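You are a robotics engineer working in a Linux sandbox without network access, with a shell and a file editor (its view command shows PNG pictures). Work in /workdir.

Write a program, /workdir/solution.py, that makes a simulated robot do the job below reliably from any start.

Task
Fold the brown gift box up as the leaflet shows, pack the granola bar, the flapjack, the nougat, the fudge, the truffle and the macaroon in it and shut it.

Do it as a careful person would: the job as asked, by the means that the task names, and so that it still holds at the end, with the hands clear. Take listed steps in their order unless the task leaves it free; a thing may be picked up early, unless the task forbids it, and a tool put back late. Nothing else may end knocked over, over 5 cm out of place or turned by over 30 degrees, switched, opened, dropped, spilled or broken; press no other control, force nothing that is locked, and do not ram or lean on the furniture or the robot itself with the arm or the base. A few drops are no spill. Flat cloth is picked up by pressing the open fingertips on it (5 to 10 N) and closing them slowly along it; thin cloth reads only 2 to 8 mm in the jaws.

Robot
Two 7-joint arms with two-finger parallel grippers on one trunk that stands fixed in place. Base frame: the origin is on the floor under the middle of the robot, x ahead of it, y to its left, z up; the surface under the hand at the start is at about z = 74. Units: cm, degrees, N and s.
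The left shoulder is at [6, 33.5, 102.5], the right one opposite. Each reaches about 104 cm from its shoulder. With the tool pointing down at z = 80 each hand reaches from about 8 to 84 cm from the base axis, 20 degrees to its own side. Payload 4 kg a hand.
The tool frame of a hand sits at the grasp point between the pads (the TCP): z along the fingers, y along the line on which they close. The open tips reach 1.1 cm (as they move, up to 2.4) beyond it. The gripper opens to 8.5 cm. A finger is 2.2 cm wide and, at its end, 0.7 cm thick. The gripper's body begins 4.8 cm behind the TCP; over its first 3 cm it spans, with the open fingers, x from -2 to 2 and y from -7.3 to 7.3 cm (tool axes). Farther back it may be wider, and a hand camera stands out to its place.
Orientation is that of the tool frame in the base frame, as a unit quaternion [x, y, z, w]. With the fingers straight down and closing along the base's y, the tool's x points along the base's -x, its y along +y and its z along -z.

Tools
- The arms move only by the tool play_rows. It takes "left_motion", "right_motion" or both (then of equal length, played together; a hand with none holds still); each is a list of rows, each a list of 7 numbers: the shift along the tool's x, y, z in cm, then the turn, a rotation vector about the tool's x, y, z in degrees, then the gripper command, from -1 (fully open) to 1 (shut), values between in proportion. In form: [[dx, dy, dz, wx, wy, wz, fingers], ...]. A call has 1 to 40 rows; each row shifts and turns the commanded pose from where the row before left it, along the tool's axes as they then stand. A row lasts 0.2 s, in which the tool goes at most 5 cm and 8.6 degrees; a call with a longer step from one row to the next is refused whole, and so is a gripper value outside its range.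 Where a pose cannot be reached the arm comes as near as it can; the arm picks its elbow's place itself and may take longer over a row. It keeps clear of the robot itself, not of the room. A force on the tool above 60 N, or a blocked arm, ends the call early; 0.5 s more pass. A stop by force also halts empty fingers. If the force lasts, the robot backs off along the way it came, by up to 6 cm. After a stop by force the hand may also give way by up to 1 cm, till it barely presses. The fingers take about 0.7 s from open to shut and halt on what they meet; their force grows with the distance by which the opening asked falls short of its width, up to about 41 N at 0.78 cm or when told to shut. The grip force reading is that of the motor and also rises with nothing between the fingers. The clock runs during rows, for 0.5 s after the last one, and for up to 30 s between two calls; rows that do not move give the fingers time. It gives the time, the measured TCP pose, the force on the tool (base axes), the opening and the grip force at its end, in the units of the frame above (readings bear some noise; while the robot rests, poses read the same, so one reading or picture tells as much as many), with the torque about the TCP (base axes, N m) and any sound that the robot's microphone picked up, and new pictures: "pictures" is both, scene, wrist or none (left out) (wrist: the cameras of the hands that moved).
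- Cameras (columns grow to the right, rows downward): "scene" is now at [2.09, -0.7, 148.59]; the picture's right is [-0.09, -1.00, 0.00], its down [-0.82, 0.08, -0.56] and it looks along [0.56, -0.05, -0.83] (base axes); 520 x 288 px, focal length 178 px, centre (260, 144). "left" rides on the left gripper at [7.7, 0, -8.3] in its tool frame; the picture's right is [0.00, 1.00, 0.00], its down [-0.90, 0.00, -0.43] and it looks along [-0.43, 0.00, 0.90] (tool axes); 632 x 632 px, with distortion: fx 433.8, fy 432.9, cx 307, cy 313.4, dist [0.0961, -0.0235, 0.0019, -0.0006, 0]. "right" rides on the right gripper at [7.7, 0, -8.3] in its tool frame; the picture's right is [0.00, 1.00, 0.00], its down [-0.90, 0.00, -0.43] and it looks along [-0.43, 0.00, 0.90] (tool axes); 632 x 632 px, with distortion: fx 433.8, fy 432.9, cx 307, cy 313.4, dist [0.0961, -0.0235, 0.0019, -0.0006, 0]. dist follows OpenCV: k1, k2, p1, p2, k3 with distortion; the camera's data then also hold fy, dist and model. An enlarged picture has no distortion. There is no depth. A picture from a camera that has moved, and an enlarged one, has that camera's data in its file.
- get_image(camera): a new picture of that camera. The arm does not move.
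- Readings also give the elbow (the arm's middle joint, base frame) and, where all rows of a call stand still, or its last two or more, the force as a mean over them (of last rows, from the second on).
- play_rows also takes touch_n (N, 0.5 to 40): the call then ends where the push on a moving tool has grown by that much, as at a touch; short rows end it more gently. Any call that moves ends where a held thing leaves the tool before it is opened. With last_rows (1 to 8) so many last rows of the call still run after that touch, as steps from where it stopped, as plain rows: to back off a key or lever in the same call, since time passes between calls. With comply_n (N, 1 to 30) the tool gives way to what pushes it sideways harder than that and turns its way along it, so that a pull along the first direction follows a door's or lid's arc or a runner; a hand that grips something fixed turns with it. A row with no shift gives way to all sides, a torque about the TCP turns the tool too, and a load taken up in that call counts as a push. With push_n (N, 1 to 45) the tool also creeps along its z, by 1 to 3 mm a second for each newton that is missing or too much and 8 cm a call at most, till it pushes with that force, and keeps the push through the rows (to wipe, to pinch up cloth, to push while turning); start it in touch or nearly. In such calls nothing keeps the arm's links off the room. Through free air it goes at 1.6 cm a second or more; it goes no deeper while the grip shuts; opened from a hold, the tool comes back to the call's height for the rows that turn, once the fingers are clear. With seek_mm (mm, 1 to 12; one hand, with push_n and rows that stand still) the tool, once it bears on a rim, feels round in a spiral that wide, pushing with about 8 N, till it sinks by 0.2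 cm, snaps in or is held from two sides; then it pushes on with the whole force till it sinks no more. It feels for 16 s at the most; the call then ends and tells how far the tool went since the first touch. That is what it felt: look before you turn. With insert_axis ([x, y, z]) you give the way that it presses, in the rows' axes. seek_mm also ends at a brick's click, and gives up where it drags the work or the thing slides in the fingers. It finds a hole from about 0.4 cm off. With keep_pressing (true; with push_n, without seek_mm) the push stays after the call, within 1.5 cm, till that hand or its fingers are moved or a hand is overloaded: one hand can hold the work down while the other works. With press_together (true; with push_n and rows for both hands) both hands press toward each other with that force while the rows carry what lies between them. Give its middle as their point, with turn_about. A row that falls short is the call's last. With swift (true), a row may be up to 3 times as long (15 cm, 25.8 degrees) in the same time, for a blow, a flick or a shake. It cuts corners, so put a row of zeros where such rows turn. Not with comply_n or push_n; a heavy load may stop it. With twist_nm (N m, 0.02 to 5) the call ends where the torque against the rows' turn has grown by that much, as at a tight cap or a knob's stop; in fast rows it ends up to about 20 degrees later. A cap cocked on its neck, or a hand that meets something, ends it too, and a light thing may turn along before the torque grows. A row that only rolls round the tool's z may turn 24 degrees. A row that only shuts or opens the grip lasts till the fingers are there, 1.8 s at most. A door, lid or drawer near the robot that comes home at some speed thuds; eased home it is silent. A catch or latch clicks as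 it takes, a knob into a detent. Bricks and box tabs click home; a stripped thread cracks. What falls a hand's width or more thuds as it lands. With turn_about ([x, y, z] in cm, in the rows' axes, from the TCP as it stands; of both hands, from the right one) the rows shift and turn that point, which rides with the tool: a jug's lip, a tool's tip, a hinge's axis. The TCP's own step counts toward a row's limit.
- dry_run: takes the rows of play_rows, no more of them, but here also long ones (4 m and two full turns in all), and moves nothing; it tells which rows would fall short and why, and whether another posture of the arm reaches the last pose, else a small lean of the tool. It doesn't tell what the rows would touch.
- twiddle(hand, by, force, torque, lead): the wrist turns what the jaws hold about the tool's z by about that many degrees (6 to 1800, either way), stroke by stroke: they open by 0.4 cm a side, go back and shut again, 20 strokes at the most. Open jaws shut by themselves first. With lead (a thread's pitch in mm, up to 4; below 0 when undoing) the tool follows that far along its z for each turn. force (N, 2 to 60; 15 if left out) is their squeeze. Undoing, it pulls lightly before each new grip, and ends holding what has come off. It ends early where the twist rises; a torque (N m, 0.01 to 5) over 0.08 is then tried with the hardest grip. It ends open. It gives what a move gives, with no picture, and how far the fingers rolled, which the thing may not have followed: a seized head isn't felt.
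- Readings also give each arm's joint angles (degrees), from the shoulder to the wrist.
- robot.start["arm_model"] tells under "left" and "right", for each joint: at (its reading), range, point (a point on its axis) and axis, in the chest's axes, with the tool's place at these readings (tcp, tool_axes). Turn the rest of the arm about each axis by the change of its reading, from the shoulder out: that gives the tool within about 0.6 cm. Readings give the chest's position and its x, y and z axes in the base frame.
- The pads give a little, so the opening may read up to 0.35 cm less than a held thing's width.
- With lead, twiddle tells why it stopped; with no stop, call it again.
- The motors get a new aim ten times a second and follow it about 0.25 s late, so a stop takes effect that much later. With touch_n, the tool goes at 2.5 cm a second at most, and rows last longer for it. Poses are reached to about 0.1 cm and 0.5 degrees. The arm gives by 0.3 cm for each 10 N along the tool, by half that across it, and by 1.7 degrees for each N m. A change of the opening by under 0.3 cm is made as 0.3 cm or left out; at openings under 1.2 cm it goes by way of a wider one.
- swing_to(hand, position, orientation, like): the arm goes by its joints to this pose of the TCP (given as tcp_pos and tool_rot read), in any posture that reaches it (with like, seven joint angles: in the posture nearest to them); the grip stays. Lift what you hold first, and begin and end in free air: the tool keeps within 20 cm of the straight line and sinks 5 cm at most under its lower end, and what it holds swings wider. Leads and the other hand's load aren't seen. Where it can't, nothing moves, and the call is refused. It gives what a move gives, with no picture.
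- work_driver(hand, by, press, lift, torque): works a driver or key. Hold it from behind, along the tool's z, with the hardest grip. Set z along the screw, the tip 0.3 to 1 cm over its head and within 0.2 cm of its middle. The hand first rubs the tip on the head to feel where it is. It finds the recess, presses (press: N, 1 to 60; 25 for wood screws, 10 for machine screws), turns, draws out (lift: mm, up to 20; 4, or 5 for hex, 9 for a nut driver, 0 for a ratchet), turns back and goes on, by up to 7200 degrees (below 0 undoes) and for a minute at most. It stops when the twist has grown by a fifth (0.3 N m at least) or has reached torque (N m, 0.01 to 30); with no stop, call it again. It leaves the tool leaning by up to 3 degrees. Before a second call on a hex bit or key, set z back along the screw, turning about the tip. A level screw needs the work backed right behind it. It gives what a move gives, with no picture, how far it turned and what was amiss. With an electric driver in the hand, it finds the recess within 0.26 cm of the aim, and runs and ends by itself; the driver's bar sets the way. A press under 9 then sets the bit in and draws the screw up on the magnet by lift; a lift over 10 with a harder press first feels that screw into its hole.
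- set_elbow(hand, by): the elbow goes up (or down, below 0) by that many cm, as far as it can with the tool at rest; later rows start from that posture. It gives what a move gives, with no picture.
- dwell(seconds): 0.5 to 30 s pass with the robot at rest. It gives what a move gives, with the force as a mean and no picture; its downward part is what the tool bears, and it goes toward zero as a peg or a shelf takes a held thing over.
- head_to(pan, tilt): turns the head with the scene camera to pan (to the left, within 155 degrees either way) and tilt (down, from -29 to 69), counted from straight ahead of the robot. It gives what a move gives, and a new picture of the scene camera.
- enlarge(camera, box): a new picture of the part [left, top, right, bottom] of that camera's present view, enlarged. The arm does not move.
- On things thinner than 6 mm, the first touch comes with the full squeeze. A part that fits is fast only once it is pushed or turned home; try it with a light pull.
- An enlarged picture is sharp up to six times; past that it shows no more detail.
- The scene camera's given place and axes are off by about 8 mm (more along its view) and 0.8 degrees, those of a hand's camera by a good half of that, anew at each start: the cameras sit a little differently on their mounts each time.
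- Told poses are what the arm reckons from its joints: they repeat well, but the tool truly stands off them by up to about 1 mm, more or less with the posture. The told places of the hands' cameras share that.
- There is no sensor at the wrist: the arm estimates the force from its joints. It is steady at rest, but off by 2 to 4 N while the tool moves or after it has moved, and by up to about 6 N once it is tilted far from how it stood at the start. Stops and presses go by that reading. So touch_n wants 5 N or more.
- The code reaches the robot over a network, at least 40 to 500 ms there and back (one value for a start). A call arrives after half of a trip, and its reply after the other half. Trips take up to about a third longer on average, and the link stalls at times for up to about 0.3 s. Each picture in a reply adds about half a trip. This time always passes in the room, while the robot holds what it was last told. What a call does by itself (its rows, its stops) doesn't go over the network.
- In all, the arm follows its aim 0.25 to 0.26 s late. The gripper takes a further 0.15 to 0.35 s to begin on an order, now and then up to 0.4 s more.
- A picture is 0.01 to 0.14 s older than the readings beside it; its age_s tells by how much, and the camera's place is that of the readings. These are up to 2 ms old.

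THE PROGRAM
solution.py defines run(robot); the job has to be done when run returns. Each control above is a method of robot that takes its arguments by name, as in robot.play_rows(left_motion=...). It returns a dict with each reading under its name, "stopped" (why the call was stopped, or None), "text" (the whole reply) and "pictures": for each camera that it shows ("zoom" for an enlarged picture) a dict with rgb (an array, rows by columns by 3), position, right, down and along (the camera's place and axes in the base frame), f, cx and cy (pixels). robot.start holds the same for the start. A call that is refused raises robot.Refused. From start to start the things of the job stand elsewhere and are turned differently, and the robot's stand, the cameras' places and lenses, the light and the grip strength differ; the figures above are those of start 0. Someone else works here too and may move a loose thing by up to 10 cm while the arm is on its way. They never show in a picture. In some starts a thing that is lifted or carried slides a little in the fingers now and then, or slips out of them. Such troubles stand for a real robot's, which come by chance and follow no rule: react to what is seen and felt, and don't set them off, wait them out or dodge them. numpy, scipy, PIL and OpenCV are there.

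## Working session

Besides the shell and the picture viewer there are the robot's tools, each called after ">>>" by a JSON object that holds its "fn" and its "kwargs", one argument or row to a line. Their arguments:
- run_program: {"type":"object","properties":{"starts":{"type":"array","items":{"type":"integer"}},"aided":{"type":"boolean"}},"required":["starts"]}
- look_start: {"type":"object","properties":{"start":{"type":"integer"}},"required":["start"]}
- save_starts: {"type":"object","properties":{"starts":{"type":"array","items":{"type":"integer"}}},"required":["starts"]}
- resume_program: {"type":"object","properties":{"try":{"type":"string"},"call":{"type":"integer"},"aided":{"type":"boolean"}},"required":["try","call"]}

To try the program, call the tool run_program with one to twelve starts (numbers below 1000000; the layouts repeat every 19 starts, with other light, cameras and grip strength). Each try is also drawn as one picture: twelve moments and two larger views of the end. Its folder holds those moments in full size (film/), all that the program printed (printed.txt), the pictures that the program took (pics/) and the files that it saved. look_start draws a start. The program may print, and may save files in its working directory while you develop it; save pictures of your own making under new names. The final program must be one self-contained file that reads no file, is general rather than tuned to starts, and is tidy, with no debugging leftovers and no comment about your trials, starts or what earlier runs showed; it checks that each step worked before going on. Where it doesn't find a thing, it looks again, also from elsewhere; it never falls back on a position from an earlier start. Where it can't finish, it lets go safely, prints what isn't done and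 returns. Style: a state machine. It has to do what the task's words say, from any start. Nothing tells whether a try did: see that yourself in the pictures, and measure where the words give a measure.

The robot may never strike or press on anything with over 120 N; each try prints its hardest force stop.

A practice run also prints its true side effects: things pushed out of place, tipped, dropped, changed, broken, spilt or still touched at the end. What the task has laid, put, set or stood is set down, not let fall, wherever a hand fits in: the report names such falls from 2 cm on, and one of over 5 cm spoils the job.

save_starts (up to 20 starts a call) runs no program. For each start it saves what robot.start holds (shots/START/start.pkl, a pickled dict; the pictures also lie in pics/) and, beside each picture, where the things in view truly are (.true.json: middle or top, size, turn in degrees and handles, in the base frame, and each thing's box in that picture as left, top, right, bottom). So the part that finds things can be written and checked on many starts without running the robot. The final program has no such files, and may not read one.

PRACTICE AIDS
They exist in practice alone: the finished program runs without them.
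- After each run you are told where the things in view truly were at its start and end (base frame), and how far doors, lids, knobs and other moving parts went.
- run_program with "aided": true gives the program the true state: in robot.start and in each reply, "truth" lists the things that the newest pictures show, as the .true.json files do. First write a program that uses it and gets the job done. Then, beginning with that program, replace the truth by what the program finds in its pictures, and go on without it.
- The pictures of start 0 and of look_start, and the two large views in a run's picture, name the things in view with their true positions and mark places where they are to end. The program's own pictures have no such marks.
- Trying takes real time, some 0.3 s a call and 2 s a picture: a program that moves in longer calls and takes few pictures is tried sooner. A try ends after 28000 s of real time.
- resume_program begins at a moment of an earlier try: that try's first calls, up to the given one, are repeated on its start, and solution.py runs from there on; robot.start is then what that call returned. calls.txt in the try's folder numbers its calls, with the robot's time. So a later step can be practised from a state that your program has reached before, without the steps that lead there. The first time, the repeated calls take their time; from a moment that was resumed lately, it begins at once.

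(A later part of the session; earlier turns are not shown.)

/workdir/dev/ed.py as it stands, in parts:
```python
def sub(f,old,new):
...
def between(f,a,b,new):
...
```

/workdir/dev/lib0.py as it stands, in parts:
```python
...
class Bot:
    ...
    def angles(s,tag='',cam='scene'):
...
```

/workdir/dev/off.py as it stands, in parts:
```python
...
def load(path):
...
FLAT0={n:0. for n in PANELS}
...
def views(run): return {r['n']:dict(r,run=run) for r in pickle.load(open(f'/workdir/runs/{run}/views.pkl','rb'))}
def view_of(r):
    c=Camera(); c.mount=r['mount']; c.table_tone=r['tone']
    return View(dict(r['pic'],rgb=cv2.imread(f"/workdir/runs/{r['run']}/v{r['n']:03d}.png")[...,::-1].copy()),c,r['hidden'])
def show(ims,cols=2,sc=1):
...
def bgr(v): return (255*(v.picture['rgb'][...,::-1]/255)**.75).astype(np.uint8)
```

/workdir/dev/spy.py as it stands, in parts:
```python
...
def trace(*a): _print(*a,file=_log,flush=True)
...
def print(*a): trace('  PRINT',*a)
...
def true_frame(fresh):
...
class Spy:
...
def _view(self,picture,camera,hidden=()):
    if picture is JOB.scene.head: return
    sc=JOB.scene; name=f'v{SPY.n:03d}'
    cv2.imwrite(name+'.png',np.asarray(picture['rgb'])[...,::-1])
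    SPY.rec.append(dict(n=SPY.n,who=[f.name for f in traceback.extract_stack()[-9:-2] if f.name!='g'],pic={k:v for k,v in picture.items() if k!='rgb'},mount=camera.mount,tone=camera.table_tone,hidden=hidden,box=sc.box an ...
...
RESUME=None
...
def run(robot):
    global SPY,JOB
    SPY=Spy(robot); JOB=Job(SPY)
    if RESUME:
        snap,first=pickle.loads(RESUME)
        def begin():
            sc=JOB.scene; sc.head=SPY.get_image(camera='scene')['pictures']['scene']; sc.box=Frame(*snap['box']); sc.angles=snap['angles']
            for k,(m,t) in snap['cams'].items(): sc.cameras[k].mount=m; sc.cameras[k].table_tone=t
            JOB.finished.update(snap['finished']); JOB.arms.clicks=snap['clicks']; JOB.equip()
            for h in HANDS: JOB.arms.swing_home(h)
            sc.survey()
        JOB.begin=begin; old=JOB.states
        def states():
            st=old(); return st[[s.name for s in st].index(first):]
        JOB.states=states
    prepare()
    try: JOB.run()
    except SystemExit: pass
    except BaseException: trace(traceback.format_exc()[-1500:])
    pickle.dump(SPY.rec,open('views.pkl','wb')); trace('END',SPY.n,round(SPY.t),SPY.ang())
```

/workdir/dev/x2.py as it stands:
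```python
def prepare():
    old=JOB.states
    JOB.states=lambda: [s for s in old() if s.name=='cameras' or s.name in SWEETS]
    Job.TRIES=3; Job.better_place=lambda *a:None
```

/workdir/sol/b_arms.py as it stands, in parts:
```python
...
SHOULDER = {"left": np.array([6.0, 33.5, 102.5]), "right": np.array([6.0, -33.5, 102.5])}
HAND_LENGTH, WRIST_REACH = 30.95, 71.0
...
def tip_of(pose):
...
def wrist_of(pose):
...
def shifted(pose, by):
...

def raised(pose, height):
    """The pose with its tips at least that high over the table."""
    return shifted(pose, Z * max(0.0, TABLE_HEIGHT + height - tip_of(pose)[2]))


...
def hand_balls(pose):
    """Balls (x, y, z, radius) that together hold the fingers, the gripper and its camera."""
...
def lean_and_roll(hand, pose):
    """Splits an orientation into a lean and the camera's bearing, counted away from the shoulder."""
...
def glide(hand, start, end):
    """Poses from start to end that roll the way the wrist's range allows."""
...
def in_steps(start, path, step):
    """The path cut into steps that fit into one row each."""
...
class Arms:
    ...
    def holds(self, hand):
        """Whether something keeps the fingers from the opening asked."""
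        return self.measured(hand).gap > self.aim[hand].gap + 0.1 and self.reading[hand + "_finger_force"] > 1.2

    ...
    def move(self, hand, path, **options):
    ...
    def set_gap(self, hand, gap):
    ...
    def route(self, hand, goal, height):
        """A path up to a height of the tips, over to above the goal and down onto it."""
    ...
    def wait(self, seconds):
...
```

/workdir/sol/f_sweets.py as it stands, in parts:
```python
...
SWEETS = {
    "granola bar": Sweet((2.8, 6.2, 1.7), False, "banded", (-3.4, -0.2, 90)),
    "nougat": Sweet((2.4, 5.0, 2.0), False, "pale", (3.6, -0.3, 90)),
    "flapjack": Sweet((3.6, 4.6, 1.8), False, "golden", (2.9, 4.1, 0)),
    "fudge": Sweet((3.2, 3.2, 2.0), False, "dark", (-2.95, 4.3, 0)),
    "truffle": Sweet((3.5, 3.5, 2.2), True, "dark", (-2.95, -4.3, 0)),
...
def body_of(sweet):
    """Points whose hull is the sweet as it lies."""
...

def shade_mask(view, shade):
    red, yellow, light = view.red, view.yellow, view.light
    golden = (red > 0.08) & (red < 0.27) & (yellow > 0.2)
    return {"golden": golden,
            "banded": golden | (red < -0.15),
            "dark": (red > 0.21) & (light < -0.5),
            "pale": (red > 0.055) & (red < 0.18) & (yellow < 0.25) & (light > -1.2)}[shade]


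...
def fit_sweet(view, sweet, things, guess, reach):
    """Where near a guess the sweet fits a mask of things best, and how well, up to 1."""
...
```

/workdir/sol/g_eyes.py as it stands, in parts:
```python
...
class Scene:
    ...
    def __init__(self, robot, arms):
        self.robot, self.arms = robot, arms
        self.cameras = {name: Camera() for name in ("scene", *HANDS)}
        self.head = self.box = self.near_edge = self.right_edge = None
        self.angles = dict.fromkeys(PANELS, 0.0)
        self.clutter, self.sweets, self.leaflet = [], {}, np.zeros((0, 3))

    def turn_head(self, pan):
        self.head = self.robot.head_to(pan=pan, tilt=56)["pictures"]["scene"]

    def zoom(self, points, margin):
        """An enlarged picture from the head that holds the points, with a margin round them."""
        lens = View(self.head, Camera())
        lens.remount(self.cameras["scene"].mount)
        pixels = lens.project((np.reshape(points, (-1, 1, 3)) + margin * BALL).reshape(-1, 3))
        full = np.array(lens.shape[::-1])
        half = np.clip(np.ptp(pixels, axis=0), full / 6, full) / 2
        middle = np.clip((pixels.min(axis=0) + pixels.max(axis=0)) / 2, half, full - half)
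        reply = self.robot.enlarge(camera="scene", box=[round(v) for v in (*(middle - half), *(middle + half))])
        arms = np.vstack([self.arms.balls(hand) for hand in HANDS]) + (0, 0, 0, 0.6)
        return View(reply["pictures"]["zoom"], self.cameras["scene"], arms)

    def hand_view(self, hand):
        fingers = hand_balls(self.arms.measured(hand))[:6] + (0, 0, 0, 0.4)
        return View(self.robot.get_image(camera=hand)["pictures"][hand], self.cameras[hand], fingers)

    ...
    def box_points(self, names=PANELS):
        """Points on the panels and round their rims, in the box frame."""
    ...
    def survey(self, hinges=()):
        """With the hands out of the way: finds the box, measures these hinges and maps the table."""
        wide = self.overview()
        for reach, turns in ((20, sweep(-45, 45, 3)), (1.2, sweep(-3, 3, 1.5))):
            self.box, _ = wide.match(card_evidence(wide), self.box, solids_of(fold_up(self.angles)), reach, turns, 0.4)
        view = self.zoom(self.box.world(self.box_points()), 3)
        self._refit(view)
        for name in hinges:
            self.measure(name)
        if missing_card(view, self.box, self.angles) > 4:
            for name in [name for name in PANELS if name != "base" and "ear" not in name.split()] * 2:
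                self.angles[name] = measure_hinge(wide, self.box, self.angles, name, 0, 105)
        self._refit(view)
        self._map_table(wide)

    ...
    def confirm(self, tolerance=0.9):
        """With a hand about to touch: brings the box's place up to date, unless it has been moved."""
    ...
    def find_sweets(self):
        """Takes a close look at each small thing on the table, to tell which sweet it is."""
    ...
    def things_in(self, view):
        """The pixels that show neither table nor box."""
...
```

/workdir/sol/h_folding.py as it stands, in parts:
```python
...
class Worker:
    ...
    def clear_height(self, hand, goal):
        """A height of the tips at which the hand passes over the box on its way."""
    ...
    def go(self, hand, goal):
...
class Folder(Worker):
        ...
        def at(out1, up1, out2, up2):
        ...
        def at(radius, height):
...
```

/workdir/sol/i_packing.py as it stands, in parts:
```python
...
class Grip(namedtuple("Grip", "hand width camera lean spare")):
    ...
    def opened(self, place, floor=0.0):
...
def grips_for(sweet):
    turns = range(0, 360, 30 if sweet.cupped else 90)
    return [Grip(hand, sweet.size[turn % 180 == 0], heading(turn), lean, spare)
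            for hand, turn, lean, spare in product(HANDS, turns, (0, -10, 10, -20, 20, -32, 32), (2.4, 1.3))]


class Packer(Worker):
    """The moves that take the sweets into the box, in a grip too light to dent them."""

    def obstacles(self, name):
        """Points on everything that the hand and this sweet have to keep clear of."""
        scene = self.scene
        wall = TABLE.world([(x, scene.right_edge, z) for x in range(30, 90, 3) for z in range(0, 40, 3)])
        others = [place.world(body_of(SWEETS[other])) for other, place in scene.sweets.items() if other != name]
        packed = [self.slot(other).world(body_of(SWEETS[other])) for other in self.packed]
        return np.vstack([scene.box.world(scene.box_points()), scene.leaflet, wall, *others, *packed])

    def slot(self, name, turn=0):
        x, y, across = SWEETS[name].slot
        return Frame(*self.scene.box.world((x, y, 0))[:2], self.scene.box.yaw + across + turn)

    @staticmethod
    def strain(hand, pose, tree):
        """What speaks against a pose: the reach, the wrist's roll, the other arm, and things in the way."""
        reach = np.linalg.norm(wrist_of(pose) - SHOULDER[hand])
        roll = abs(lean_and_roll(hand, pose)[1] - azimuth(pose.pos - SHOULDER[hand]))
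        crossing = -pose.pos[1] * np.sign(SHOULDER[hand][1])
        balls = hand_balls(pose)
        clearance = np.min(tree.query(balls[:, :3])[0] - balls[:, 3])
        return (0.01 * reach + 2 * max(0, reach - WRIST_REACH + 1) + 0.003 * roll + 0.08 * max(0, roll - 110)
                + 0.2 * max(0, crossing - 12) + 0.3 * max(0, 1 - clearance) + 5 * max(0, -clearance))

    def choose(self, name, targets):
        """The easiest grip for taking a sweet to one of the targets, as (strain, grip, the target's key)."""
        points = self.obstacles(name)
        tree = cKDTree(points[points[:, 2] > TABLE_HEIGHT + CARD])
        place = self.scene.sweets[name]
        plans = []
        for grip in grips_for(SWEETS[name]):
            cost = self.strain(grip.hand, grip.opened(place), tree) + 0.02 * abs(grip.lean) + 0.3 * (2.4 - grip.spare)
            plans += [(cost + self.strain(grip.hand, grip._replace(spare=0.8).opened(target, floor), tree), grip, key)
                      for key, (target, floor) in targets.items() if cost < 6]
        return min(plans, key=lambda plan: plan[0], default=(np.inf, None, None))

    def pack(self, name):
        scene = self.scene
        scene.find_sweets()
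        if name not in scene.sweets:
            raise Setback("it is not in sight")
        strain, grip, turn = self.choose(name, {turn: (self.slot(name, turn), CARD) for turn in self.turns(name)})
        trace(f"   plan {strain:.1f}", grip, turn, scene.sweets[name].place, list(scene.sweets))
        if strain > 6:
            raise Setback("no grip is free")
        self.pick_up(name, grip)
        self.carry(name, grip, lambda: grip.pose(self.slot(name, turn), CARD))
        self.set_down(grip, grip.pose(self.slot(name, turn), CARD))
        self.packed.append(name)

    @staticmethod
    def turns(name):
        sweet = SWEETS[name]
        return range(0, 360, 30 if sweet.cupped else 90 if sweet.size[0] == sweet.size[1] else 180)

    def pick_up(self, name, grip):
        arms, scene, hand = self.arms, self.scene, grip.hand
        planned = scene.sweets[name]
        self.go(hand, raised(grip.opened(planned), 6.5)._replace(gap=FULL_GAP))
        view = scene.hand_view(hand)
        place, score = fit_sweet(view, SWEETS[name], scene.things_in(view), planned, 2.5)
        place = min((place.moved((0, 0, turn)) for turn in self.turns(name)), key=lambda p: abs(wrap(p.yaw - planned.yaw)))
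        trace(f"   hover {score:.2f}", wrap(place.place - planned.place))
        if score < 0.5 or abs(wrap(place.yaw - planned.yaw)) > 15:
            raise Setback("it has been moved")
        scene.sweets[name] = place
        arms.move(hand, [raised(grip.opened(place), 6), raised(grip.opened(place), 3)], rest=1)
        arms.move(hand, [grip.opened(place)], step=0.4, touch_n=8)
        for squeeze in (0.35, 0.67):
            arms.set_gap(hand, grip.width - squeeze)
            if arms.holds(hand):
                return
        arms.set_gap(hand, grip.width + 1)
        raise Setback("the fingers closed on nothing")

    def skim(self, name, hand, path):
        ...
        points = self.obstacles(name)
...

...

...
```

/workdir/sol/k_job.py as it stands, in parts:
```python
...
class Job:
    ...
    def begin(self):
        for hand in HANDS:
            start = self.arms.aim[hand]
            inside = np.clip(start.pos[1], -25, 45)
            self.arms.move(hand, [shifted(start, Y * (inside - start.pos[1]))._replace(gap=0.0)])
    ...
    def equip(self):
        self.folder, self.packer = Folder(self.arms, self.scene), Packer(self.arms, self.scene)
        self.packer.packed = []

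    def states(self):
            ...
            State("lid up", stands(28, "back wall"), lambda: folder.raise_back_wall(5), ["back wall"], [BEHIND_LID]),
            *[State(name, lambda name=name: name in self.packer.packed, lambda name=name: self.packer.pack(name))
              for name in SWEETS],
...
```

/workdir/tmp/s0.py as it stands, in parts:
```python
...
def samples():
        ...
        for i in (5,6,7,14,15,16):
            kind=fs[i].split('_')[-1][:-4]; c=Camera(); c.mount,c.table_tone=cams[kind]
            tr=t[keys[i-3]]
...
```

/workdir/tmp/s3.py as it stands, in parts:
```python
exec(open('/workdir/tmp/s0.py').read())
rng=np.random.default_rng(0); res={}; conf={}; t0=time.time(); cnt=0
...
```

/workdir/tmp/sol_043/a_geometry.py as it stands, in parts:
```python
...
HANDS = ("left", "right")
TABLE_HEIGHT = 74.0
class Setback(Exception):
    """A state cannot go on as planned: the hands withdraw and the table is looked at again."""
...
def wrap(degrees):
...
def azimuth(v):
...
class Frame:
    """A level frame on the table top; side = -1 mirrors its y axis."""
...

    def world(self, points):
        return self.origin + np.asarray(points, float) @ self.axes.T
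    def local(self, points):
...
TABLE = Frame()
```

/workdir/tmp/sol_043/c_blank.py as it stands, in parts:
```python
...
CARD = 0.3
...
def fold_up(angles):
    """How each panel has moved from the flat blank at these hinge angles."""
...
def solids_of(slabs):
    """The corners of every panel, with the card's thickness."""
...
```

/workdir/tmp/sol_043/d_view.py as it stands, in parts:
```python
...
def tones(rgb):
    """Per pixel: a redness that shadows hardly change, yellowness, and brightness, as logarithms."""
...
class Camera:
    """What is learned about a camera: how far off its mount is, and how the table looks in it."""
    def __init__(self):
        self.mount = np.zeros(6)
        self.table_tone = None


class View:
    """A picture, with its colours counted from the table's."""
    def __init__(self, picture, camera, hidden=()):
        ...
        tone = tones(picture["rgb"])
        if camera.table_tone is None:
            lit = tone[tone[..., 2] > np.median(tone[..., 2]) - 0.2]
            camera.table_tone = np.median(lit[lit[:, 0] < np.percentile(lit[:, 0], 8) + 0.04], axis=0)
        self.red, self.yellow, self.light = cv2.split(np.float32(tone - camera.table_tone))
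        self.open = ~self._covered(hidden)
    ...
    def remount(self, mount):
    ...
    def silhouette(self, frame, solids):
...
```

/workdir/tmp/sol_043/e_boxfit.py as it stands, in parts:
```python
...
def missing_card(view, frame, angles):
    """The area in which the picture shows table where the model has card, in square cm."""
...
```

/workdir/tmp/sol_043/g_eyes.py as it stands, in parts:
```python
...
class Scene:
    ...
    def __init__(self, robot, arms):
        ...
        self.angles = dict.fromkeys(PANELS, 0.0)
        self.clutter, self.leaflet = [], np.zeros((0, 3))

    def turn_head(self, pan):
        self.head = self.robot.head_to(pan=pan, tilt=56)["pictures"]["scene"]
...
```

```bash
cd /workdir
dev/pr 044 | sed 's/Grip(hand=//; s/camera=array//; s/width=//' | cut -c1-150; grep -n "pick_up\|carry\|set_down" runs/044_start2/moves.txt | tail -8 | cut -c1-200
```

```text
== 044_start1
 see 8 [38.7 9.6 -11.3] err [0.27 -0.23 -0.33]
20 cameras -> 32 [38.4 9.9 -11.3]
64 granola bar
 plan 1.2 'left', 2.8, ([-0., -1., 0.]), lean=0, spare=2.4) 0 [65.69 -0.14 79.5] ['macaroon', 'nougat', 'truffle', 'flapjack', 'granola bar', 
 hover 0.90 [-0.1 0.05 -1.5]
 see 52 [38.4 9.9 -11.3] | things 5
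 now S[-3.5 -0.2 1.1] 89 t0
96 nougat
 plan 1.3 'right', 2.4, ([0., 1., 0.]), lean=0, spare=2.4) 180 [51.2 -21.56 -34.5] ['macaroon', 'nougat', 'truffle', 'flapjack', 'fudge']
 hover 0.92 [0.05 0.2 0.]
 PRINT nougat: the fingers closed on nothing
 see 66 [38.4 9.9 -11.3] | things 5
 now S[12.5 -21.9 1.] 167 t0
114 nougat
 plan 1.3 'right', 2.4, ([0., 1., 0.]), lean=0, spare=2.4) 180 [46.3 -13.97 -24.] ['macaroon', 'nougat', 'truffle', 'flapjack', 'fudge']
 hover 0.90 [-0.05 0.05 0.]
 see 85 [38.4 9.9 -11.3] | things 4
 now S[3.6 -0.2 1.3] 89 t0
143 flapjack
 plan 1.4 'left', 3.6, ([0., 1., 0.]), lean=0, spare=2.4) 180 [62.69 6.89 -61.5] ['macaroon', 'truffle', 'flapjack', 'fudge']
 hover 0.94 [0. -0.05 -1.5]
 see 103 [38.4 9.9 -11.3] | things 4
 now S[2.8 3.9 1.2] -1 t0
175 fudge
 plan 1.3 'left', 3.2, ([1., 0., 0.]), lean=0, spare=2.4) 270 [63.54 13.86 -15.] ['macaroon', 'truffle', 'fudge']
 hover 0.91 [0.1 0.05 -4.5]
 see 121 [38.4 9.9 -11.3] | things 3
 now S[-3. 4.2 1.3] -1 t0
206 truffle
 plan 1.2 'right', 3.5, ([1., 0., 0.]), lean=0, spare=2.4) 90 [66.54 -17.65 0.] ['macaroon', 'truffle']
 hover 0.91 [0.25 0.25 0.]
 see 138 [38.4 9.9 -11.3] | things 1
 now S[-2.9 -4.3 1.4] 176 t0
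236 macaroon
 plan 1.3 'right', 3.5, ([0.87, 0.5 , 0.]), lean=0, spare=2.4) 30 [57.23 -1.09 0.] ['macaroon']
 hover 0.95 [0. 0.15 0.]
 see 154 [38.4 9.9 -11.3] | things 0
 now S[2.9 -4.3 1.4] 91 t0
 PRINT The box is folded, packed and shut.
END 154 263 
== 044_start17
 see 8 [60.8 3. -16.8] err [0.7 2. -0.27]
23 cameras -> 31 [60. 1. -16.7]
67 granola bar
 plan 3.4 'right', 6.2, ([1., 0., 0.]), lean=-32, spare=1.3) 0 [79.79 -17.23 0.] ['truffle', 'granola bar', 'nougat', 'macaroon', 'fudge', 'fl
 hover 0.90 [0.05 0.2 -3.]
 see 50 [60. 1. -16.7] | things 5
 now S[-3.5 0.1 1.1] 91 t0
100 nougat
 plan 1.5 'right', 2.4, ([0., 1., 0.]), lean=0, spare=2.4) 180 [70.83 -25.11 -90.] ['truffle', 'macaroon', 'fudge', 'nougat', 'flapjack']
 hover 0.94 [0.05 0.1 0.]
 see 68 [60. 1. -16.7] | things 4
 now S[3.7 -0.3 1.3] -90 t0
128 flapjack
 plan 5.5 'left', 4.6, ([1., 0., 0.]), lean=-32, spare=2.4) 0 [79.59 -1.49 -9.] ['truffle', 'macaroon', 'fudge', 'flapjack']
 hover 0.92 [0.05 -0.05 1.5]
 TEXT 80 stopped in row 5 (left hand): the force on the tool changed by as much as was asked; the commanded pose now lies on the row's line, as far al
 PRINT flapjack: stopped in row 5 (left hand): the force on the tool changed by as much as was asked; the commanded pose now lies on the row's line, a
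 see 84 [60. 1. -16.7] | things 5
 now S[-25.4 31.1 24.3] -163 t32
154 flapjack
 plan 1.7 'left', 3.6, ([0., 1., 0.]), lean=0, spare=2.4) 180 [64.2 55.91 0.] ['flapjack', 'truffle', 'macaroon', 'fudge']
 TEXT 90 heard: thud
 hover -1.00 [-2.9 -2.9 -3.]
 PRINT flapjack: it has been moved
 see 94 [60. 1. -16.7] | things 4
 now S[-24.6 33.2 0.9] -169 t0
167 flapjack
 plan 1.5 'left', 3.6, ([0., 1., 0.]), lean=0, spare=2.4) 180 [45.87 39.83 -6.] ['truffle', 'macaroon', 'fudge', 'flapjack']
 hover 0.90 [0.2 0.05 0.]
 see 115 [60. 1. -16.7] | things 3
 now S[2.8 4.1 1.2] -0 t0
205 fudge
 plan 2.0 'right', 3.2, ([1., 0., 0.]), lean=-20, spare=2.4) 90 [78.8 -10.05 -21.] ['truffle', 'macaroon', 'fudge']
 hover 0.95 [0. 0.15 1.5]
 see 133 [60. 1. -16.7] | things 2
 now S[-2.9 4.3 1.3] -0 t0
235 truffle
 plan 1.3 'right', 3.5, ([1., 0., 0.]), lean=0, spare=2.4) 90 [59.81 -26.6 0.] ['truffle', 'macaroon']
 hover 0.84 [0.5 -0.05 0.]
 see 150 [60. 1. -16.7] | things 1
 now S[-2.9 -4.4 1.4] 138 t0
263 macaroon
 plan 1.4 'right', 3.5, ([1., 0., 0.]), lean=0, spare=2.4) 60 [69.1 -31.81 0.] ['macaroon']
 hover 0.94 [0.25 0.1 0.]
 see 166 [60. 1. -16.7] | things 0
 now S[3.1 -4.3 1.4] 151 t0
 PRINT The box is folded, packed and shut.
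END 166 291 
== 044_start2
 see 8 [34.9 -1.5 10.4] err [-0.59 -1.05 0.28]
18 cameras -> 31 [35.6 -0.5 9.9]
52 granola bar
 plan 1.2 'left', 2.8, ([-0., -1., 0.]), lean=0, spare=2.4) 0 [58.22 30.68 81.] ['macaroon', 'nougat', 'truffle', 'granola bar', 'flapjack', '
 hover 0.90 [-0.25 0.05 0.]
 PRINT granola bar: the fingers closed on nothing
 see 44 [35.6 -0.5 9.9]
 now S[27.7 17.3 0.8] 77 t0
68 granola bar
 plan 1.2 'left', 2.8, ([0., 1., 0.]), lean=0, spare=2.4) 180 [60.25 21.12 -93.] ['macaroon', 'nougat', 'truffle', 'granola bar', 'flapjack', 
 hover 0.88 [-0.25 0.05 0.]
 see 62 [35.6 -0.5 9.9] | things 5
 now S[-3.4 -0. 1.1] 90 t0
93 nougat
 plan 1.6 'left', 2.4, ([0., 1., 0.]), lean=0, spare=2.4) 180 [67.63 10.4 -24.] ['macaroon', 'nougat', 'truffle', 'flapjack', 'fudge']
 hover 0.91 [-0.25 -0.1 1.5]
 see 80 [35.6 -0.5 9.9] | things 4
 now S[3.6 -0.1 1.3] -90 t0
117 flapjack
 plan 1.2 'left', 3.6, ([-0., -1., 0.]), lean=0, spare=2.4) 0 [59.76 7.99 75.] ['macaroon', 'truffle', 'flapjack', 'fudge']
 hover 0.92 [-0.25 0.05 0.]
 see 97 [35.6 -0.5 9.9] | things 3
 now S[2.6 4. 1.2] -1 t0
139 fudge
 plan 1.3 'left', 3.2, ([1., 0., 0.]), lean=0, spare=2.4) 270 [54.03 15.02 -58.5] ['macaroon', 'truffle', 'fudge']
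 hover 0.93 [-0.15 0. 1.5]
 see 115 [35.6 -0.5 9.9] | things 2
 now S[-3.2 4.5 1.3] -180 t0
164 truffle
 plan 1.2 'right', 3.5, ([1., 0., 0.]), lean=0, spare=2.4) 90 [60.4 -20.51 0.] ['macaroon', 'truffle']
 hover 0.91 [0.2 0.2 0.]
 PRINT truffle: it slipped out of the fingers
 see 128 [35.6 -0.5 9.9] | things 1
 now S[3.8 -31.6 24.7] 65 t0
184 truffle
 PRINT truffle: it is not in sight
 see 131 [35.6 -0.5 9.9] | things 1
 now S[3.8 -31.6 24.7] 65 t0
184 truffle
 PRINT truffle: it is not in sight
 see 134 [35.6 -0.5 9.9] | things 1
 now S[3.8 -31.6 24.7] 65 t0
 PRINT Not done: truffle, macaroon
END 134 184 
== 044_start5
 see 8 [38.2 -11.9 -20.1] err [-1.43 -0.49 -0.56] f=77/0 fs=84/0 fwg=85 ns=3 | things 9
19 cameras
 PRINT cameras: the cameras' views of the blank do not agree
 see 32 [38.1 -11.9 -20.1] err [-1.54 -0.43 -0.58] f=78/0 fs=82/0 ns=8 | things 9
58 cameras
 PRINT cameras: the cameras' views of the blank do not agree
 see 56 [38. -11.8 -20.] err [-1.6 -0.4 -0.48] f=77/0 fs=81/0 nwg=6 | things 9
97 cameras
 PRINT cameras: the cameras' views of the blank do not agree
 see 80 [38. -11.8 -19.8] err [-1.59 -0.39 -0.31] f=78/0 fs=81/0 nwg=9 | things 9
 PRINT Not done: cameras, granola bar, nougat, flapjack, fudge, truffle, macaroon
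END 80 137 
63:109 157 pack/set_down/set_gap l [-3.1  4.3  0.9] lag [-0.14 -0.03  0.03] F [-2. -2.  1.] 4.01 0 E -23 S[-3.2  4.5  1.3] -180 t0 j7 [43, 17] 
64:110 159 pack/set_down l [-3.   4.3 12.1] lag [-0.07  0.01  0.05] F [-1. -2.  0.] 4.01 0 E -23 S[-3.2  4.5  1.3] -180 t0 j7 [40, 17] 
67:117 167 pack/pick_up/go r [ 21.  -23.9   7.2] lag [-0.01  0.05 -0.05] F [-1. -1.  1.] 8.53 0 E -14 S[ 21.  -23.8   1.1] 62 t0 j7 [15, 15] 
68:119 168 pack/pick_up r [ 21.2 -23.8   2.9] lag [ 0.01 -0.01 -0.07] F [-0. -0.  1.] 5.92 0 E -13 S[ 21.  -23.8   1.1] 62 t0 j7 [15, 16] 
69:120 170 pack/pick_up r [ 21.2 -23.8   0.8] lag [-0.01  0.03 -0.05] F [ 1. -0.  1.] 5.92 0 E -13 S[ 21.  -23.8   1.1] 62 t0 j7 [15, 17] 
70:121 172 pack/pick_up/set_gap r [ 21.2 -23.8   0.4] lag [-0.01  0.03 -0.03] F [1. 0. 2.] 3.26 3 E -13 S[ 21.  -23.8   1.1] 62 t0 j7 [15, 17] 
71:122 178 pack/carry r [-2.9 -4.3  3.2] lag [ 0.02  0.04 -0.06] F [ 1. -0.  0.] 3.23 3 E -13 S[-2.9 -4.5  3.9] 164 t0 j7 [15, 75] 
73:125 180 pack/set_down r [-2.9 -4.4  0.8] lag [ 0.08 -0.04  0.01] F [ 0. -1.  2.] 3.23 3 E -11 S[-2.8 -4.6  1.4] 164 t0 j7 [15, 76] 
```

```bash
cd /workdir && dev/mv 044_start1 56 63 | cut -c1-170; dev/mv 044_start2 35 41 | cut -c1-170; dev/mv 044_start17 75 81 | cut -c1-170; cat > tmp/s4.py <<'E'
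exec(open('/workdir/dev/off.py').read())
V=views('044_start5'); ks=sorted(V); print(ks[:14]); ims=[]
for n in (ks[0],ks[2],ks[5]):
    v=view_of(V[n]); print(V[n]['tone']); k=1 if v.shape[0]<400 else 288/632
    ims+=[cv2.resize(i,None,fx=k,fy=k) for i in (bgr(v),np.uint8(np.dstack([v.table,v.card,v.card])*200))]
show(ims,2)
E
python3 tmp/s4.py
```

```text
57 102 pack/pick_up/go r [18.7 -28.3 7.5] d[-0.01 0.01 0] F[1 -1 -1] 8.53 0 E -18 S[18.9 -28.2 1] 157 t0 j7 [18, 65] 
59 104 pack/pick_up r [18.7 -28.2 3] d[-0.04 -0.09 -0.01] F[-0 -1 -1] 4.8 0 E -18 S[14.7 -24.1 1] 165 t0 j7 [18, 67] 
60 106 pack/pick_up r [18.7 -28.2 0.7] d[-0.03 -0.09 -0.05] F[0 -1 -1] 4.8 0 E -18 S[12.5 -21.9 1] 167 t0 j7 [18, 68] 
61 108 pack/pick_up/set_gap r [18.7 -28.2 0.4] d[-0.04 -0.08 -0.02] F[0 -1 -1] 2.0 0 E -18 S[12.5 -21.9 1] 167 t0 j7 [18, 68] 
62 110 pack/pick_up/set_gap r [18.7 -28.2 0.4] d[-0.04 -0.08 -0.02] F[0 -0 -1] 1.72 0 E -18 S[12.5 -21.9 1] 167 t0 j7 [18, 68] 
63 112 pack/pick_up/set_gap r [18.7 -28.2 0.5] d[-0.04 -0.08 -0.02] F[0 -1 -1] 3.4 0 E -18 S[12.5 -21.9 1] 167 t0 j7 [18, 68] 
35 58 pack/pick_up/go l [27.6 26.9 7.4] d[-0.04 0 -0.06] F[1 -5 0] 8.53 0 E -23 S[27.2 27 0.8] 70 t0 j7 [14, 18] 
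37 59 pack/pick_up l [27.4 27 3] d[-0.02 0.03 -0] F[-0 -2 -1] 5.24 0 E -23 S[27.6 20.7 0.9] 75 t0 j7 [15, 18] 
38 61 pack/pick_up l [27.4 27 0.8] d[-0.04 0 -0.04] F[-0 -3 2] 5.24 0 E -23 S[27.7 17.3 0.8] 77 t0 j7 [15, 18] 
39 63 pack/pick_up/set_gap l [27.4 27 0.4] d[-0.04 0 -0.02] F[-0 -3 3] 2.45 0 E -23 S[27.7 17.3 0.8] 77 t0 j7 [15, 18] 
40 64 pack/pick_up/set_gap l [27.4 27 0.4] d[-0.04 0 -0.02] F[-0 -3 3] 2.11 0 E -23 S[27.7 17.3 0.8] 77 t0 j7 [15, 18] 
41 66 pack/pick_up/set_gap l [27.4 27 0.6] d[-0.04 0 -0.02] F[-0 -3 3] 3.84 0 E -23 S[27.7 17.3 0.8] 77 t0 j7 [15, 18] 
75 140 pack/pick_up l [19.6 3.2 1.5] d[-0.04 0.02 0.06] F[-0 -1 -2] 7.03 0 E -24 S[19.5 3.2 0.9] -170 t0 j7 [-17, 15] 
76 142 pack/pick_up/set_gap l [19.9 3.3 1.1] d[-0.02 0.02 0.13] F[-0 -1 -1] 4.44 5 E -24 S[19.5 3.3 0.9] -171 t0 j7 [-17, 15] 
77 146 pack/carry l [3.2 4.1 3.6] d[-0.05 0.01 0.04] F[-0 -3 -1] 4.44 5 E -24 S[2.7 4.1 3.5] 180 t0 j7 [-4, 15] 
 confirm 78 [60 1 -16.8] err [-0.07 0.04 -0.24] 
80 149 pack/set_down l [3.3 4.1 2.2] d[0.02 0.01 0.92] F[-0 -2 -1] 4.44 4 E -24 S[2.9 4.2 2] 180 t0 j7 [-4, 15] STOP 
81 152 withdraw/go_home E -24 S[-25.7 30.9 24.2] -163 t32 j7 [13, 15] 
[6, 7, 8, 9, 12, 15, 18, 22, 25, 28, 31, 32, 33, 36]
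[-0.11  0.12  4.85]
[-0.11  0.12  4.85]
[-0.13  0.21  4.73]
```

View /workdir/tmp/a.png

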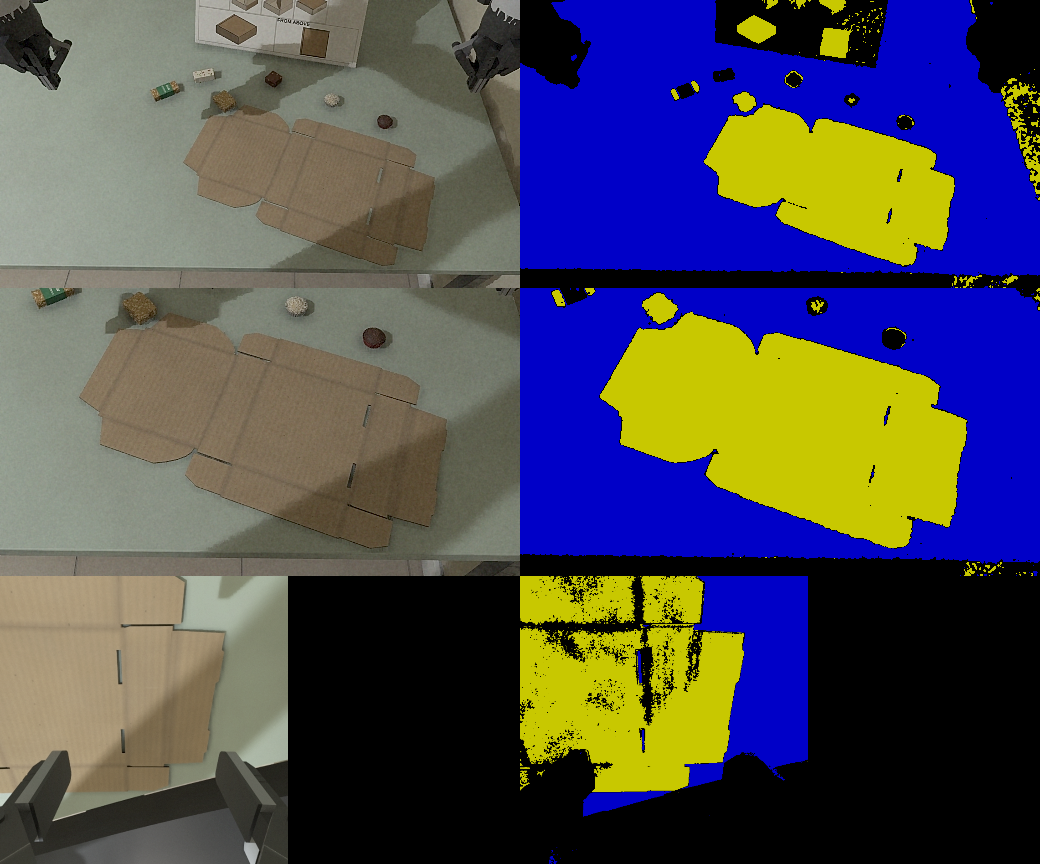

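```bash
cd /workdir && python3 - <<'E'
exec(open('dev/ed.py').read())
sub('sol/b_arms.py','''self.aim[hand].gap + 0.1 and self.reading[hand + "_finger_force"] > 1.2''','''self.aim[hand].gap and self.reading[hand + "_finger_force"] > 1''')
sub('sol/d_view.py','''        self.table_tone = None

''','''        self.samples, self.table_tone = [], None

    def learn(self, tone):
        """Takes the lit table's tone from the first few pictures: it is the least red of the bright things."""
        if len(self.samples) < 4:
            self.samples.append(tone[::4, ::4].reshape(-1, 3))
            seen = np.vstack(self.samples)
            seen = seen[seen[:, 2] > np.percentile(seen[:, 2], 90) - 0.9]
            table = seen[seen[:, 0] < np.percentile(seen[:, 0], 8) + 0.05]
            self.table_tone = np.median(table[table[:, 2] > np.percentile(table[:, 2], 92) - 0.22], axis=0)

''')
between('sol/d_view.py','        if camera.table_tone is None:','        self.red, self.yellow','        camera.learn(tone)\n')
sub('sol/g_eyes.py','''        lens = View(self.head, Camera())
        lens.remount(self.cameras["scene"].mount)
''','''        lens = self.head
        lens.remount(self.cameras["scene"].mount)
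''')
sub('sol/g_eyes.py','''self.head = self.robot.head_to(pan=pan, tilt=56)["pictures"]["scene"]''','''self.head = View(self.robot.head_to(pan=pan, tilt=56)["pictures"]["scene"], Camera())''')
sub('sol/g_eyes.py','''        self.head = self.box =''','''        for hand in HANDS:
            self.cameras[hand].learn(tones(robot.start["pictures"][hand]["rgb"]))
        self.head = self.box =''')
sub('sol/g_eyes.py','''        if missing_card(view, self.box, self.angles) > 4:''','''        if any(self.angles.values()) and missing_card(view, self.box, self.angles) > 4:''')
sub('dev/spy.py','''    if picture is JOB.scene.head: return
''','''    if picture['f']<200: return
''')
sub('dev/spy.py','''sc.head=SPY.get_image(camera='scene')['pictures']['scene'];''','''sc.head=View(SPY.get_image(camera='scene')['pictures']['scene'],Camera());''')
sub('dev/spy.py','''sc.cameras[k].table_tone=t''','''sc.cameras[k].table_tone=t; sc.cameras[k].samples=[0]*9''')
sub('dev/spy.py','''    SPY=Spy(robot); JOB''','''    SPY=Spy(robot)
    if RESUME: SPY.start=dict(SPY.start,pictures={h:dict(rgb=np.full((8,8,3),100)) for h in HANDS})
    JOB''')
sub('dev/off.py',"c.table_tone=r['tone']","c.table_tone=r['tone']; c.samples=[0]*9")
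sub('tmp/s0.py',"c.mount,c.table_tone=cams[kind]","c.mount,c.table_tone=cams[kind]; c.samples=[0]*9")
E
cat > tmp/s5.py <<'E'
exec(open('/workdir/dev/off.py').read())
for run in sorted(os.listdir('/workdir/runs')):
    if run[:3] not in('036','042','044'): continue
    V=views(run); ks=sorted(V); out=[]
    W=[k for k in ks if V[k]['pic'].get('dist') is not None][:6]
    side=V[W[0]]['box'][3]; hands=("right","left")[::side]
    for name,grp in (('scene',ks[:4]),(hands[0],W[:3]),(hands[1],W[3:])):
        c=Camera()
        if name!='scene': c.learn(tones(load(f'/workdir/runs/{run}/pics/000_{name}.png')['rgb']))
        ys=[];rs=[];ts=[]
        for k in grp:
            o=view_of(V[k]); v=View(o.picture,c,V[k]['hidden']); m=ndimage.binary_erosion(v.silhouette(true_frame(V[k]['truth']),solids_of(fold_up(FLAT0))),iterations=25 if name!='scene' else 8); m[340:]=0
            ys.append(np.percentile(v.yellow[m],5)); rs.append(np.percentile(v.red[m],5))
        out.append(f"{name[0]} d{(c.table_tone-V[grp[0]]['tone']).round(2)} y{min(ys):.2f} r{min(rs):.3f}")
    print(run,*out)
E
python3 tmp/s5.py
```

```text
036_start10 s d[-0.   -0.01  0.02] y-0.11 r0.100 r d[-0.   -0.01  0.01] y0.13 r0.166 l d[ 0.   -0.01  0.05] y0.14 r0.162
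036_start12 s d[-0.   -0.    0.02] y-0.06 r0.098 l d[-0.    0.   -0.08] y0.16 r0.151 r d[-0.   -0.01  0.06] y0.14 r0.162
036_start14 s d[-0. -0.  0.] y-0.00 r0.103 l d[-0.    0.01 -0.06] y0.16 r0.149 r d[ 0.   -0.    0.05] y0.14 r0.166
036_start9 s d[-0.   -0.01  0.04] y0.13 r0.121 r d[-0.   -0.01  0.01] y0.13 r0.167 l d[ 0.01 -0.02  0.05] y0.14 r0.156
042_start0 s d[-0.   -0.01  0.04] y0.05 r0.130 r d[-0.   -0.01  0.01] y0.13 r0.166 l d[ 0.01 -0.02  0.1 ] y0.15 r0.158
042_start14 s d[-0. -0.  0.] y0.00 r0.103 l d[-0.    0.01 -0.05] y0.15 r0.149 r d[ 0.   -0.01 -0.01] y0.14 r0.165
042_start17 s d[-0.   -0.01  0.04] y0.11 r0.131 r d[ 0.   -0.01  0.08] y0.12 r0.160 l d[ 0.01 -0.02  0.09] y0.15 r0.152
042_start4 s d[ 0. -0. -0.] y0.13 r0.140 l d[-0.    0.01  0.07] y0.16 r0.152 r d[-0.    0.    0.04] y0.15 r0.144
042_start8 s d[ 0.   -0.01  0.06] y0.03 r0.116 r d[ 0.   -0.01  0.05] y0.15 r0.142 l d[ 0.   -0.01 -0.  ] y0.16 r0.146
042_start9 s d[-0.   -0.01  0.04] y0.13 r0.122 r d[-0.   -0.01  0.  ] y0.13 r0.167 l d[ 0.01 -0.01  0.05] y0.14 r0.156
044_start1 s d[ 0.   -0.02  0.13] y0.15 r0.163 r d[-0.   -0.01  0.04] y0.13 r0.166 l d[ 0.01 -0.01  0.07] y0.14 r0.155
044_start17 s d[-0.   -0.01  0.04] y0.15 r0.165 r d[ 0.   -0.01  0.03] y0.13 r0.156 l d[ 0.01 -0.01  0.07] y0.15 r0.161
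044_start2 s d[ 0.   -0.02  0.07] y0.16 r0.158 r d[ 0.   -0.02  0.09] y0.14 r0.148 l d[ 0.   -0.01 -0.  ] y0.16 r0.150
044_start5 s d[-0.   -0.    0.02] y0.11 r0.086 r d[ 0.   -0.08  0.33] y0.13 r0.160 l d[ 0.   -0.01  0.11] y0.15 r0.163
```

```bash
cd /workdir && python3 - <<'E'
exec(open('dev/ed.py').read())
sub('sol/g_eyes.py','''[:6] + (0, 0, 0, 0.4)''','''[:6]''')
sub('sol/g_eyes.py','''        self.clutter, self.sweets, self.leaflet = [], {}, np.zeros((0, 3))
''','''        self.clutter, self.leaflet = [], np.zeros((0, 3))
        self.sweets, self.packed = {}, {}
''')
sub('sol/a_geometry.py','''    def world(self''','''    def at(self, x, y, turn):
        """The frame that stands at a place given in this one."""
        return Frame(*self.world((x, y, 0))[:2], self.yaw + turn)

    def world(self''')
between('sol/i_packing.py','class Packer',None,'''class Packer(Worker):
    """The moves that take the sweets into the box, in a grip too light to dent them."""

    MOST_STRAIN = 3.5

    def obstacles(self, name):
        """Points on everything that the hand and this sweet have to keep clear of."""
        scene = self.scene
        wall = TABLE.world([(x, scene.right_edge, z) for x in range(30, 90, 3) for z in range(0, 40, 3)])
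        places = {**scene.sweets, **{other: scene.box.at(*spot) for other, spot in scene.packed.items()}}
        others = [place.world(body_of(SWEETS[other])) for other, place in places.items() if other != name]
        points = np.vstack([scene.box.world(scene.box_points()), scene.leaflet, wall, *others])
        return points[points[:, 2] > TABLE_HEIGHT + CARD]

    @staticmethod
    def strain(hand, pose, tree):
        """What speaks against a pose: the reach, the wrist's roll, the other arm, and things in the way."""
        reach = np.linalg.norm(wrist_of(pose) - SHOULDER[hand])
        roll = abs(lean_and_roll(hand, pose)[1] - azimuth(pose.pos - SHOULDER[hand]))
        crossing = -pose.pos[1] * np.sign(SHOULDER[hand][1])
        balls = hand_balls(pose)
        clearance = np.min(tree.query(balls[:, :3])[0] - balls[:, 3])
        return (0.01 * reach + 2 * max(0, reach - WRIST_REACH + 1) + 0.003 * roll + 0.08 * max(0, roll - 110)
                + 0.2 * max(0, crossing - 12) + 0.3 * max(0, 1 - clearance) + 5 * max(0, -clearance))

    def choose(self, name, spots, floor):
        """The easiest grip for taking a sweet to one of the spots in the box frame, and that spot; or None."""
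        tree = cKDTree(self.obstacles(name))
        plans = [(self.MOST_STRAIN, None)]
        for grip in grips_for(SWEETS[name]):
            cost = 0.02 * abs(grip.lean) + 0.3 * (2.4 - grip.spare)
            cost += self.strain(grip.hand, grip.opened(self.scene.sweets[name]), tree)
            for spot in spots if cost < self.MOST_STRAIN - 0.5 else ():
                release = grip._replace(spare=0.8).opened(self.scene.box.at(*spot), floor)
                plans.append((cost + self.strain(grip.hand, release, tree), (grip, spot)))
        trace(f"   plan", min(plans, key=lambda plan: plan[0]))
        return min(plans, key=lambda plan: plan[0])[1]

    def pack(self, name):
        scene, sweet = self.scene, SWEETS[name]
        scene.find_sweets()
        if name not in scene.sweets:
            raise Setback("it is not in sight")
        plan = self.choose(name, [np.add(sweet.slot, (0, 0, turn)) for turn in like_turns(sweet)], CARD)
        if not plan:
            raise Setback("no grip is free")
        self.transfer(name, *plan, CARD)
        scene.packed[name] = sweet.slot
        scene.hand_view(plan[0].hand)

    def transfer(self, name, grip, spot, floor):
        """Takes a sweet to a spot in the box frame, or else back to where it lay."""
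        arms, hand = self.arms, grip.hand
        self.pick_up(name, grip)
        origin = arms.aim[hand]

        def goal():
            return grip.pose(self.scene.box.at(*spot), floor)._replace(gap=origin.gap)

        try:
            self.carry(name, hand, goal())
            self.scene.confirm()
            arms.move(hand, [raised(goal(), height_of(arms.aim[hand])), goal()], step=0.5, carrying=True, touch_n=8)
            if not arms.holds(hand):
                raise Setback("it slipped out of the fingers")
        except Setback:
            if arms.holds(hand):
                arms.move(hand, arms.route(hand, raised(origin, 6), self.clear_height(hand, origin)), step=2)
                arms.move(hand, [origin], step=0.5, touch_n=8)
            raise
        finally:
            arms.set_gap(hand, grip.width + 0.8)
            arms.move(hand, [raised(arms.aim[hand], 3), raised(arms.aim[hand], 12)], step=1.5)

    def pick_up(self, name, grip):
        arms, scene, hand, sweet = self.arms, self.scene, grip.hand, SWEETS[name]
        planned = scene.sweets[name]
        self.go(hand, raised(grip.opened(planned), 3.4))
        arms.wait(0.5)
        view = scene.hand_view(hand)
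        place, score = fit_sweet(view, sweet, scene.things_in(view), planned, 2)
        turn = min((wrap(place.yaw + by - planned.yaw) for by in like_turns(sweet)), key=abs)
        trace(f"   hover {score:.2f}", wrap(place.place - planned.place))
        if score < 0.5 or abs(turn) > 15 or np.linalg.norm(place.origin - planned.origin) > 1.2:
            raise Setback("it has been moved")
        grasp = grip.opened(Frame(*place.origin[:2], planned.yaw + turn))
        arms.move(hand, [raised(grasp, 3), grasp], step=0.4, touch_n=8)
        for squeeze in (0.35, 0.67):
            arms.set_gap(hand, grip.width - squeeze)
            if arms.holds(hand):
                return
        arms.set_gap(hand, grasp.gap)
        raise Setback("the fingers closed on nothing")

    def carry(self, name, hand, end):
        """Takes the sweet past the lid to above a pose, never higher than it and the hand need to be."""
        box, start = self.scene.box, self.arms.aim[hand]
        x, y, z = box.local(start.pos)
        gate = end._replace(pos=box.world((min(x, 15), np.clip(y, -14, 2), z)))
        poses = [start, *in_steps(start, [*glide(hand, start, gate), end], 1.5)]
        points = self.obstacles(name)
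        radius = np.hypot(*SWEETS[name].size[:2]) / 2 + 1
        lifts = []
        for pose in poses:
            balls = np.vstack([hand_balls(pose), (*tip_of(pose) + Z * (radius - 0.8), radius)])
            below = np.linalg.norm(points[:, None, :2] - balls[:, :2], axis=2) < balls[:, 3]
            lifts.append(max(1.2, np.max(below * (points[:, None, 2] + balls[:, 3] - balls[:, 2] + 0.8))))
        path = [shifted(pose, Z * lift) for pose, lift in zip(poses, ndimage.maximum_filter1d(lifts, 3))]
        self.arms.move(hand, path, step=2, carrying=True)


''')
sub('sol/b_arms.py','''def raised(pose, height):
    """The pose with its tips at least that high over the table."""
    return shifted(pose, Z * max(0.0, TABLE_HEIGHT + height - tip_of(pose)[2]))
''','''def height_of(pose):
    return tip_of(pose)[2] - TABLE_HEIGHT


def raised(pose, height):
    """The pose with its tips at least that high over the table."""
    return shifted(pose, Z * max(0.0, height - height_of(pose)))
''')
sub('sol/f_sweets.py','''def shade_mask''','''def like_turns(sweet):
    """The turns after which a sweet looks the same."""
    return range(0, 360, 30 if sweet.cupped else 90 if sweet.size[0] == sweet.size[1] else 180)


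def shade_mask''')
sub('sol/i_packing.py','''    turns = range(0, 360, 30 if sweet.cupped else 90)
''','''    turns = range(0, 360, 30 if sweet.cupped else 90)
''')
sub('sol/k_job.py','''        self.packer.packed = []
''','')
sub('sol/k_job.py','self.packer.packed,','scene.packed,')
E
dev/mk dev/x2.py
```

```text
(no output)
```

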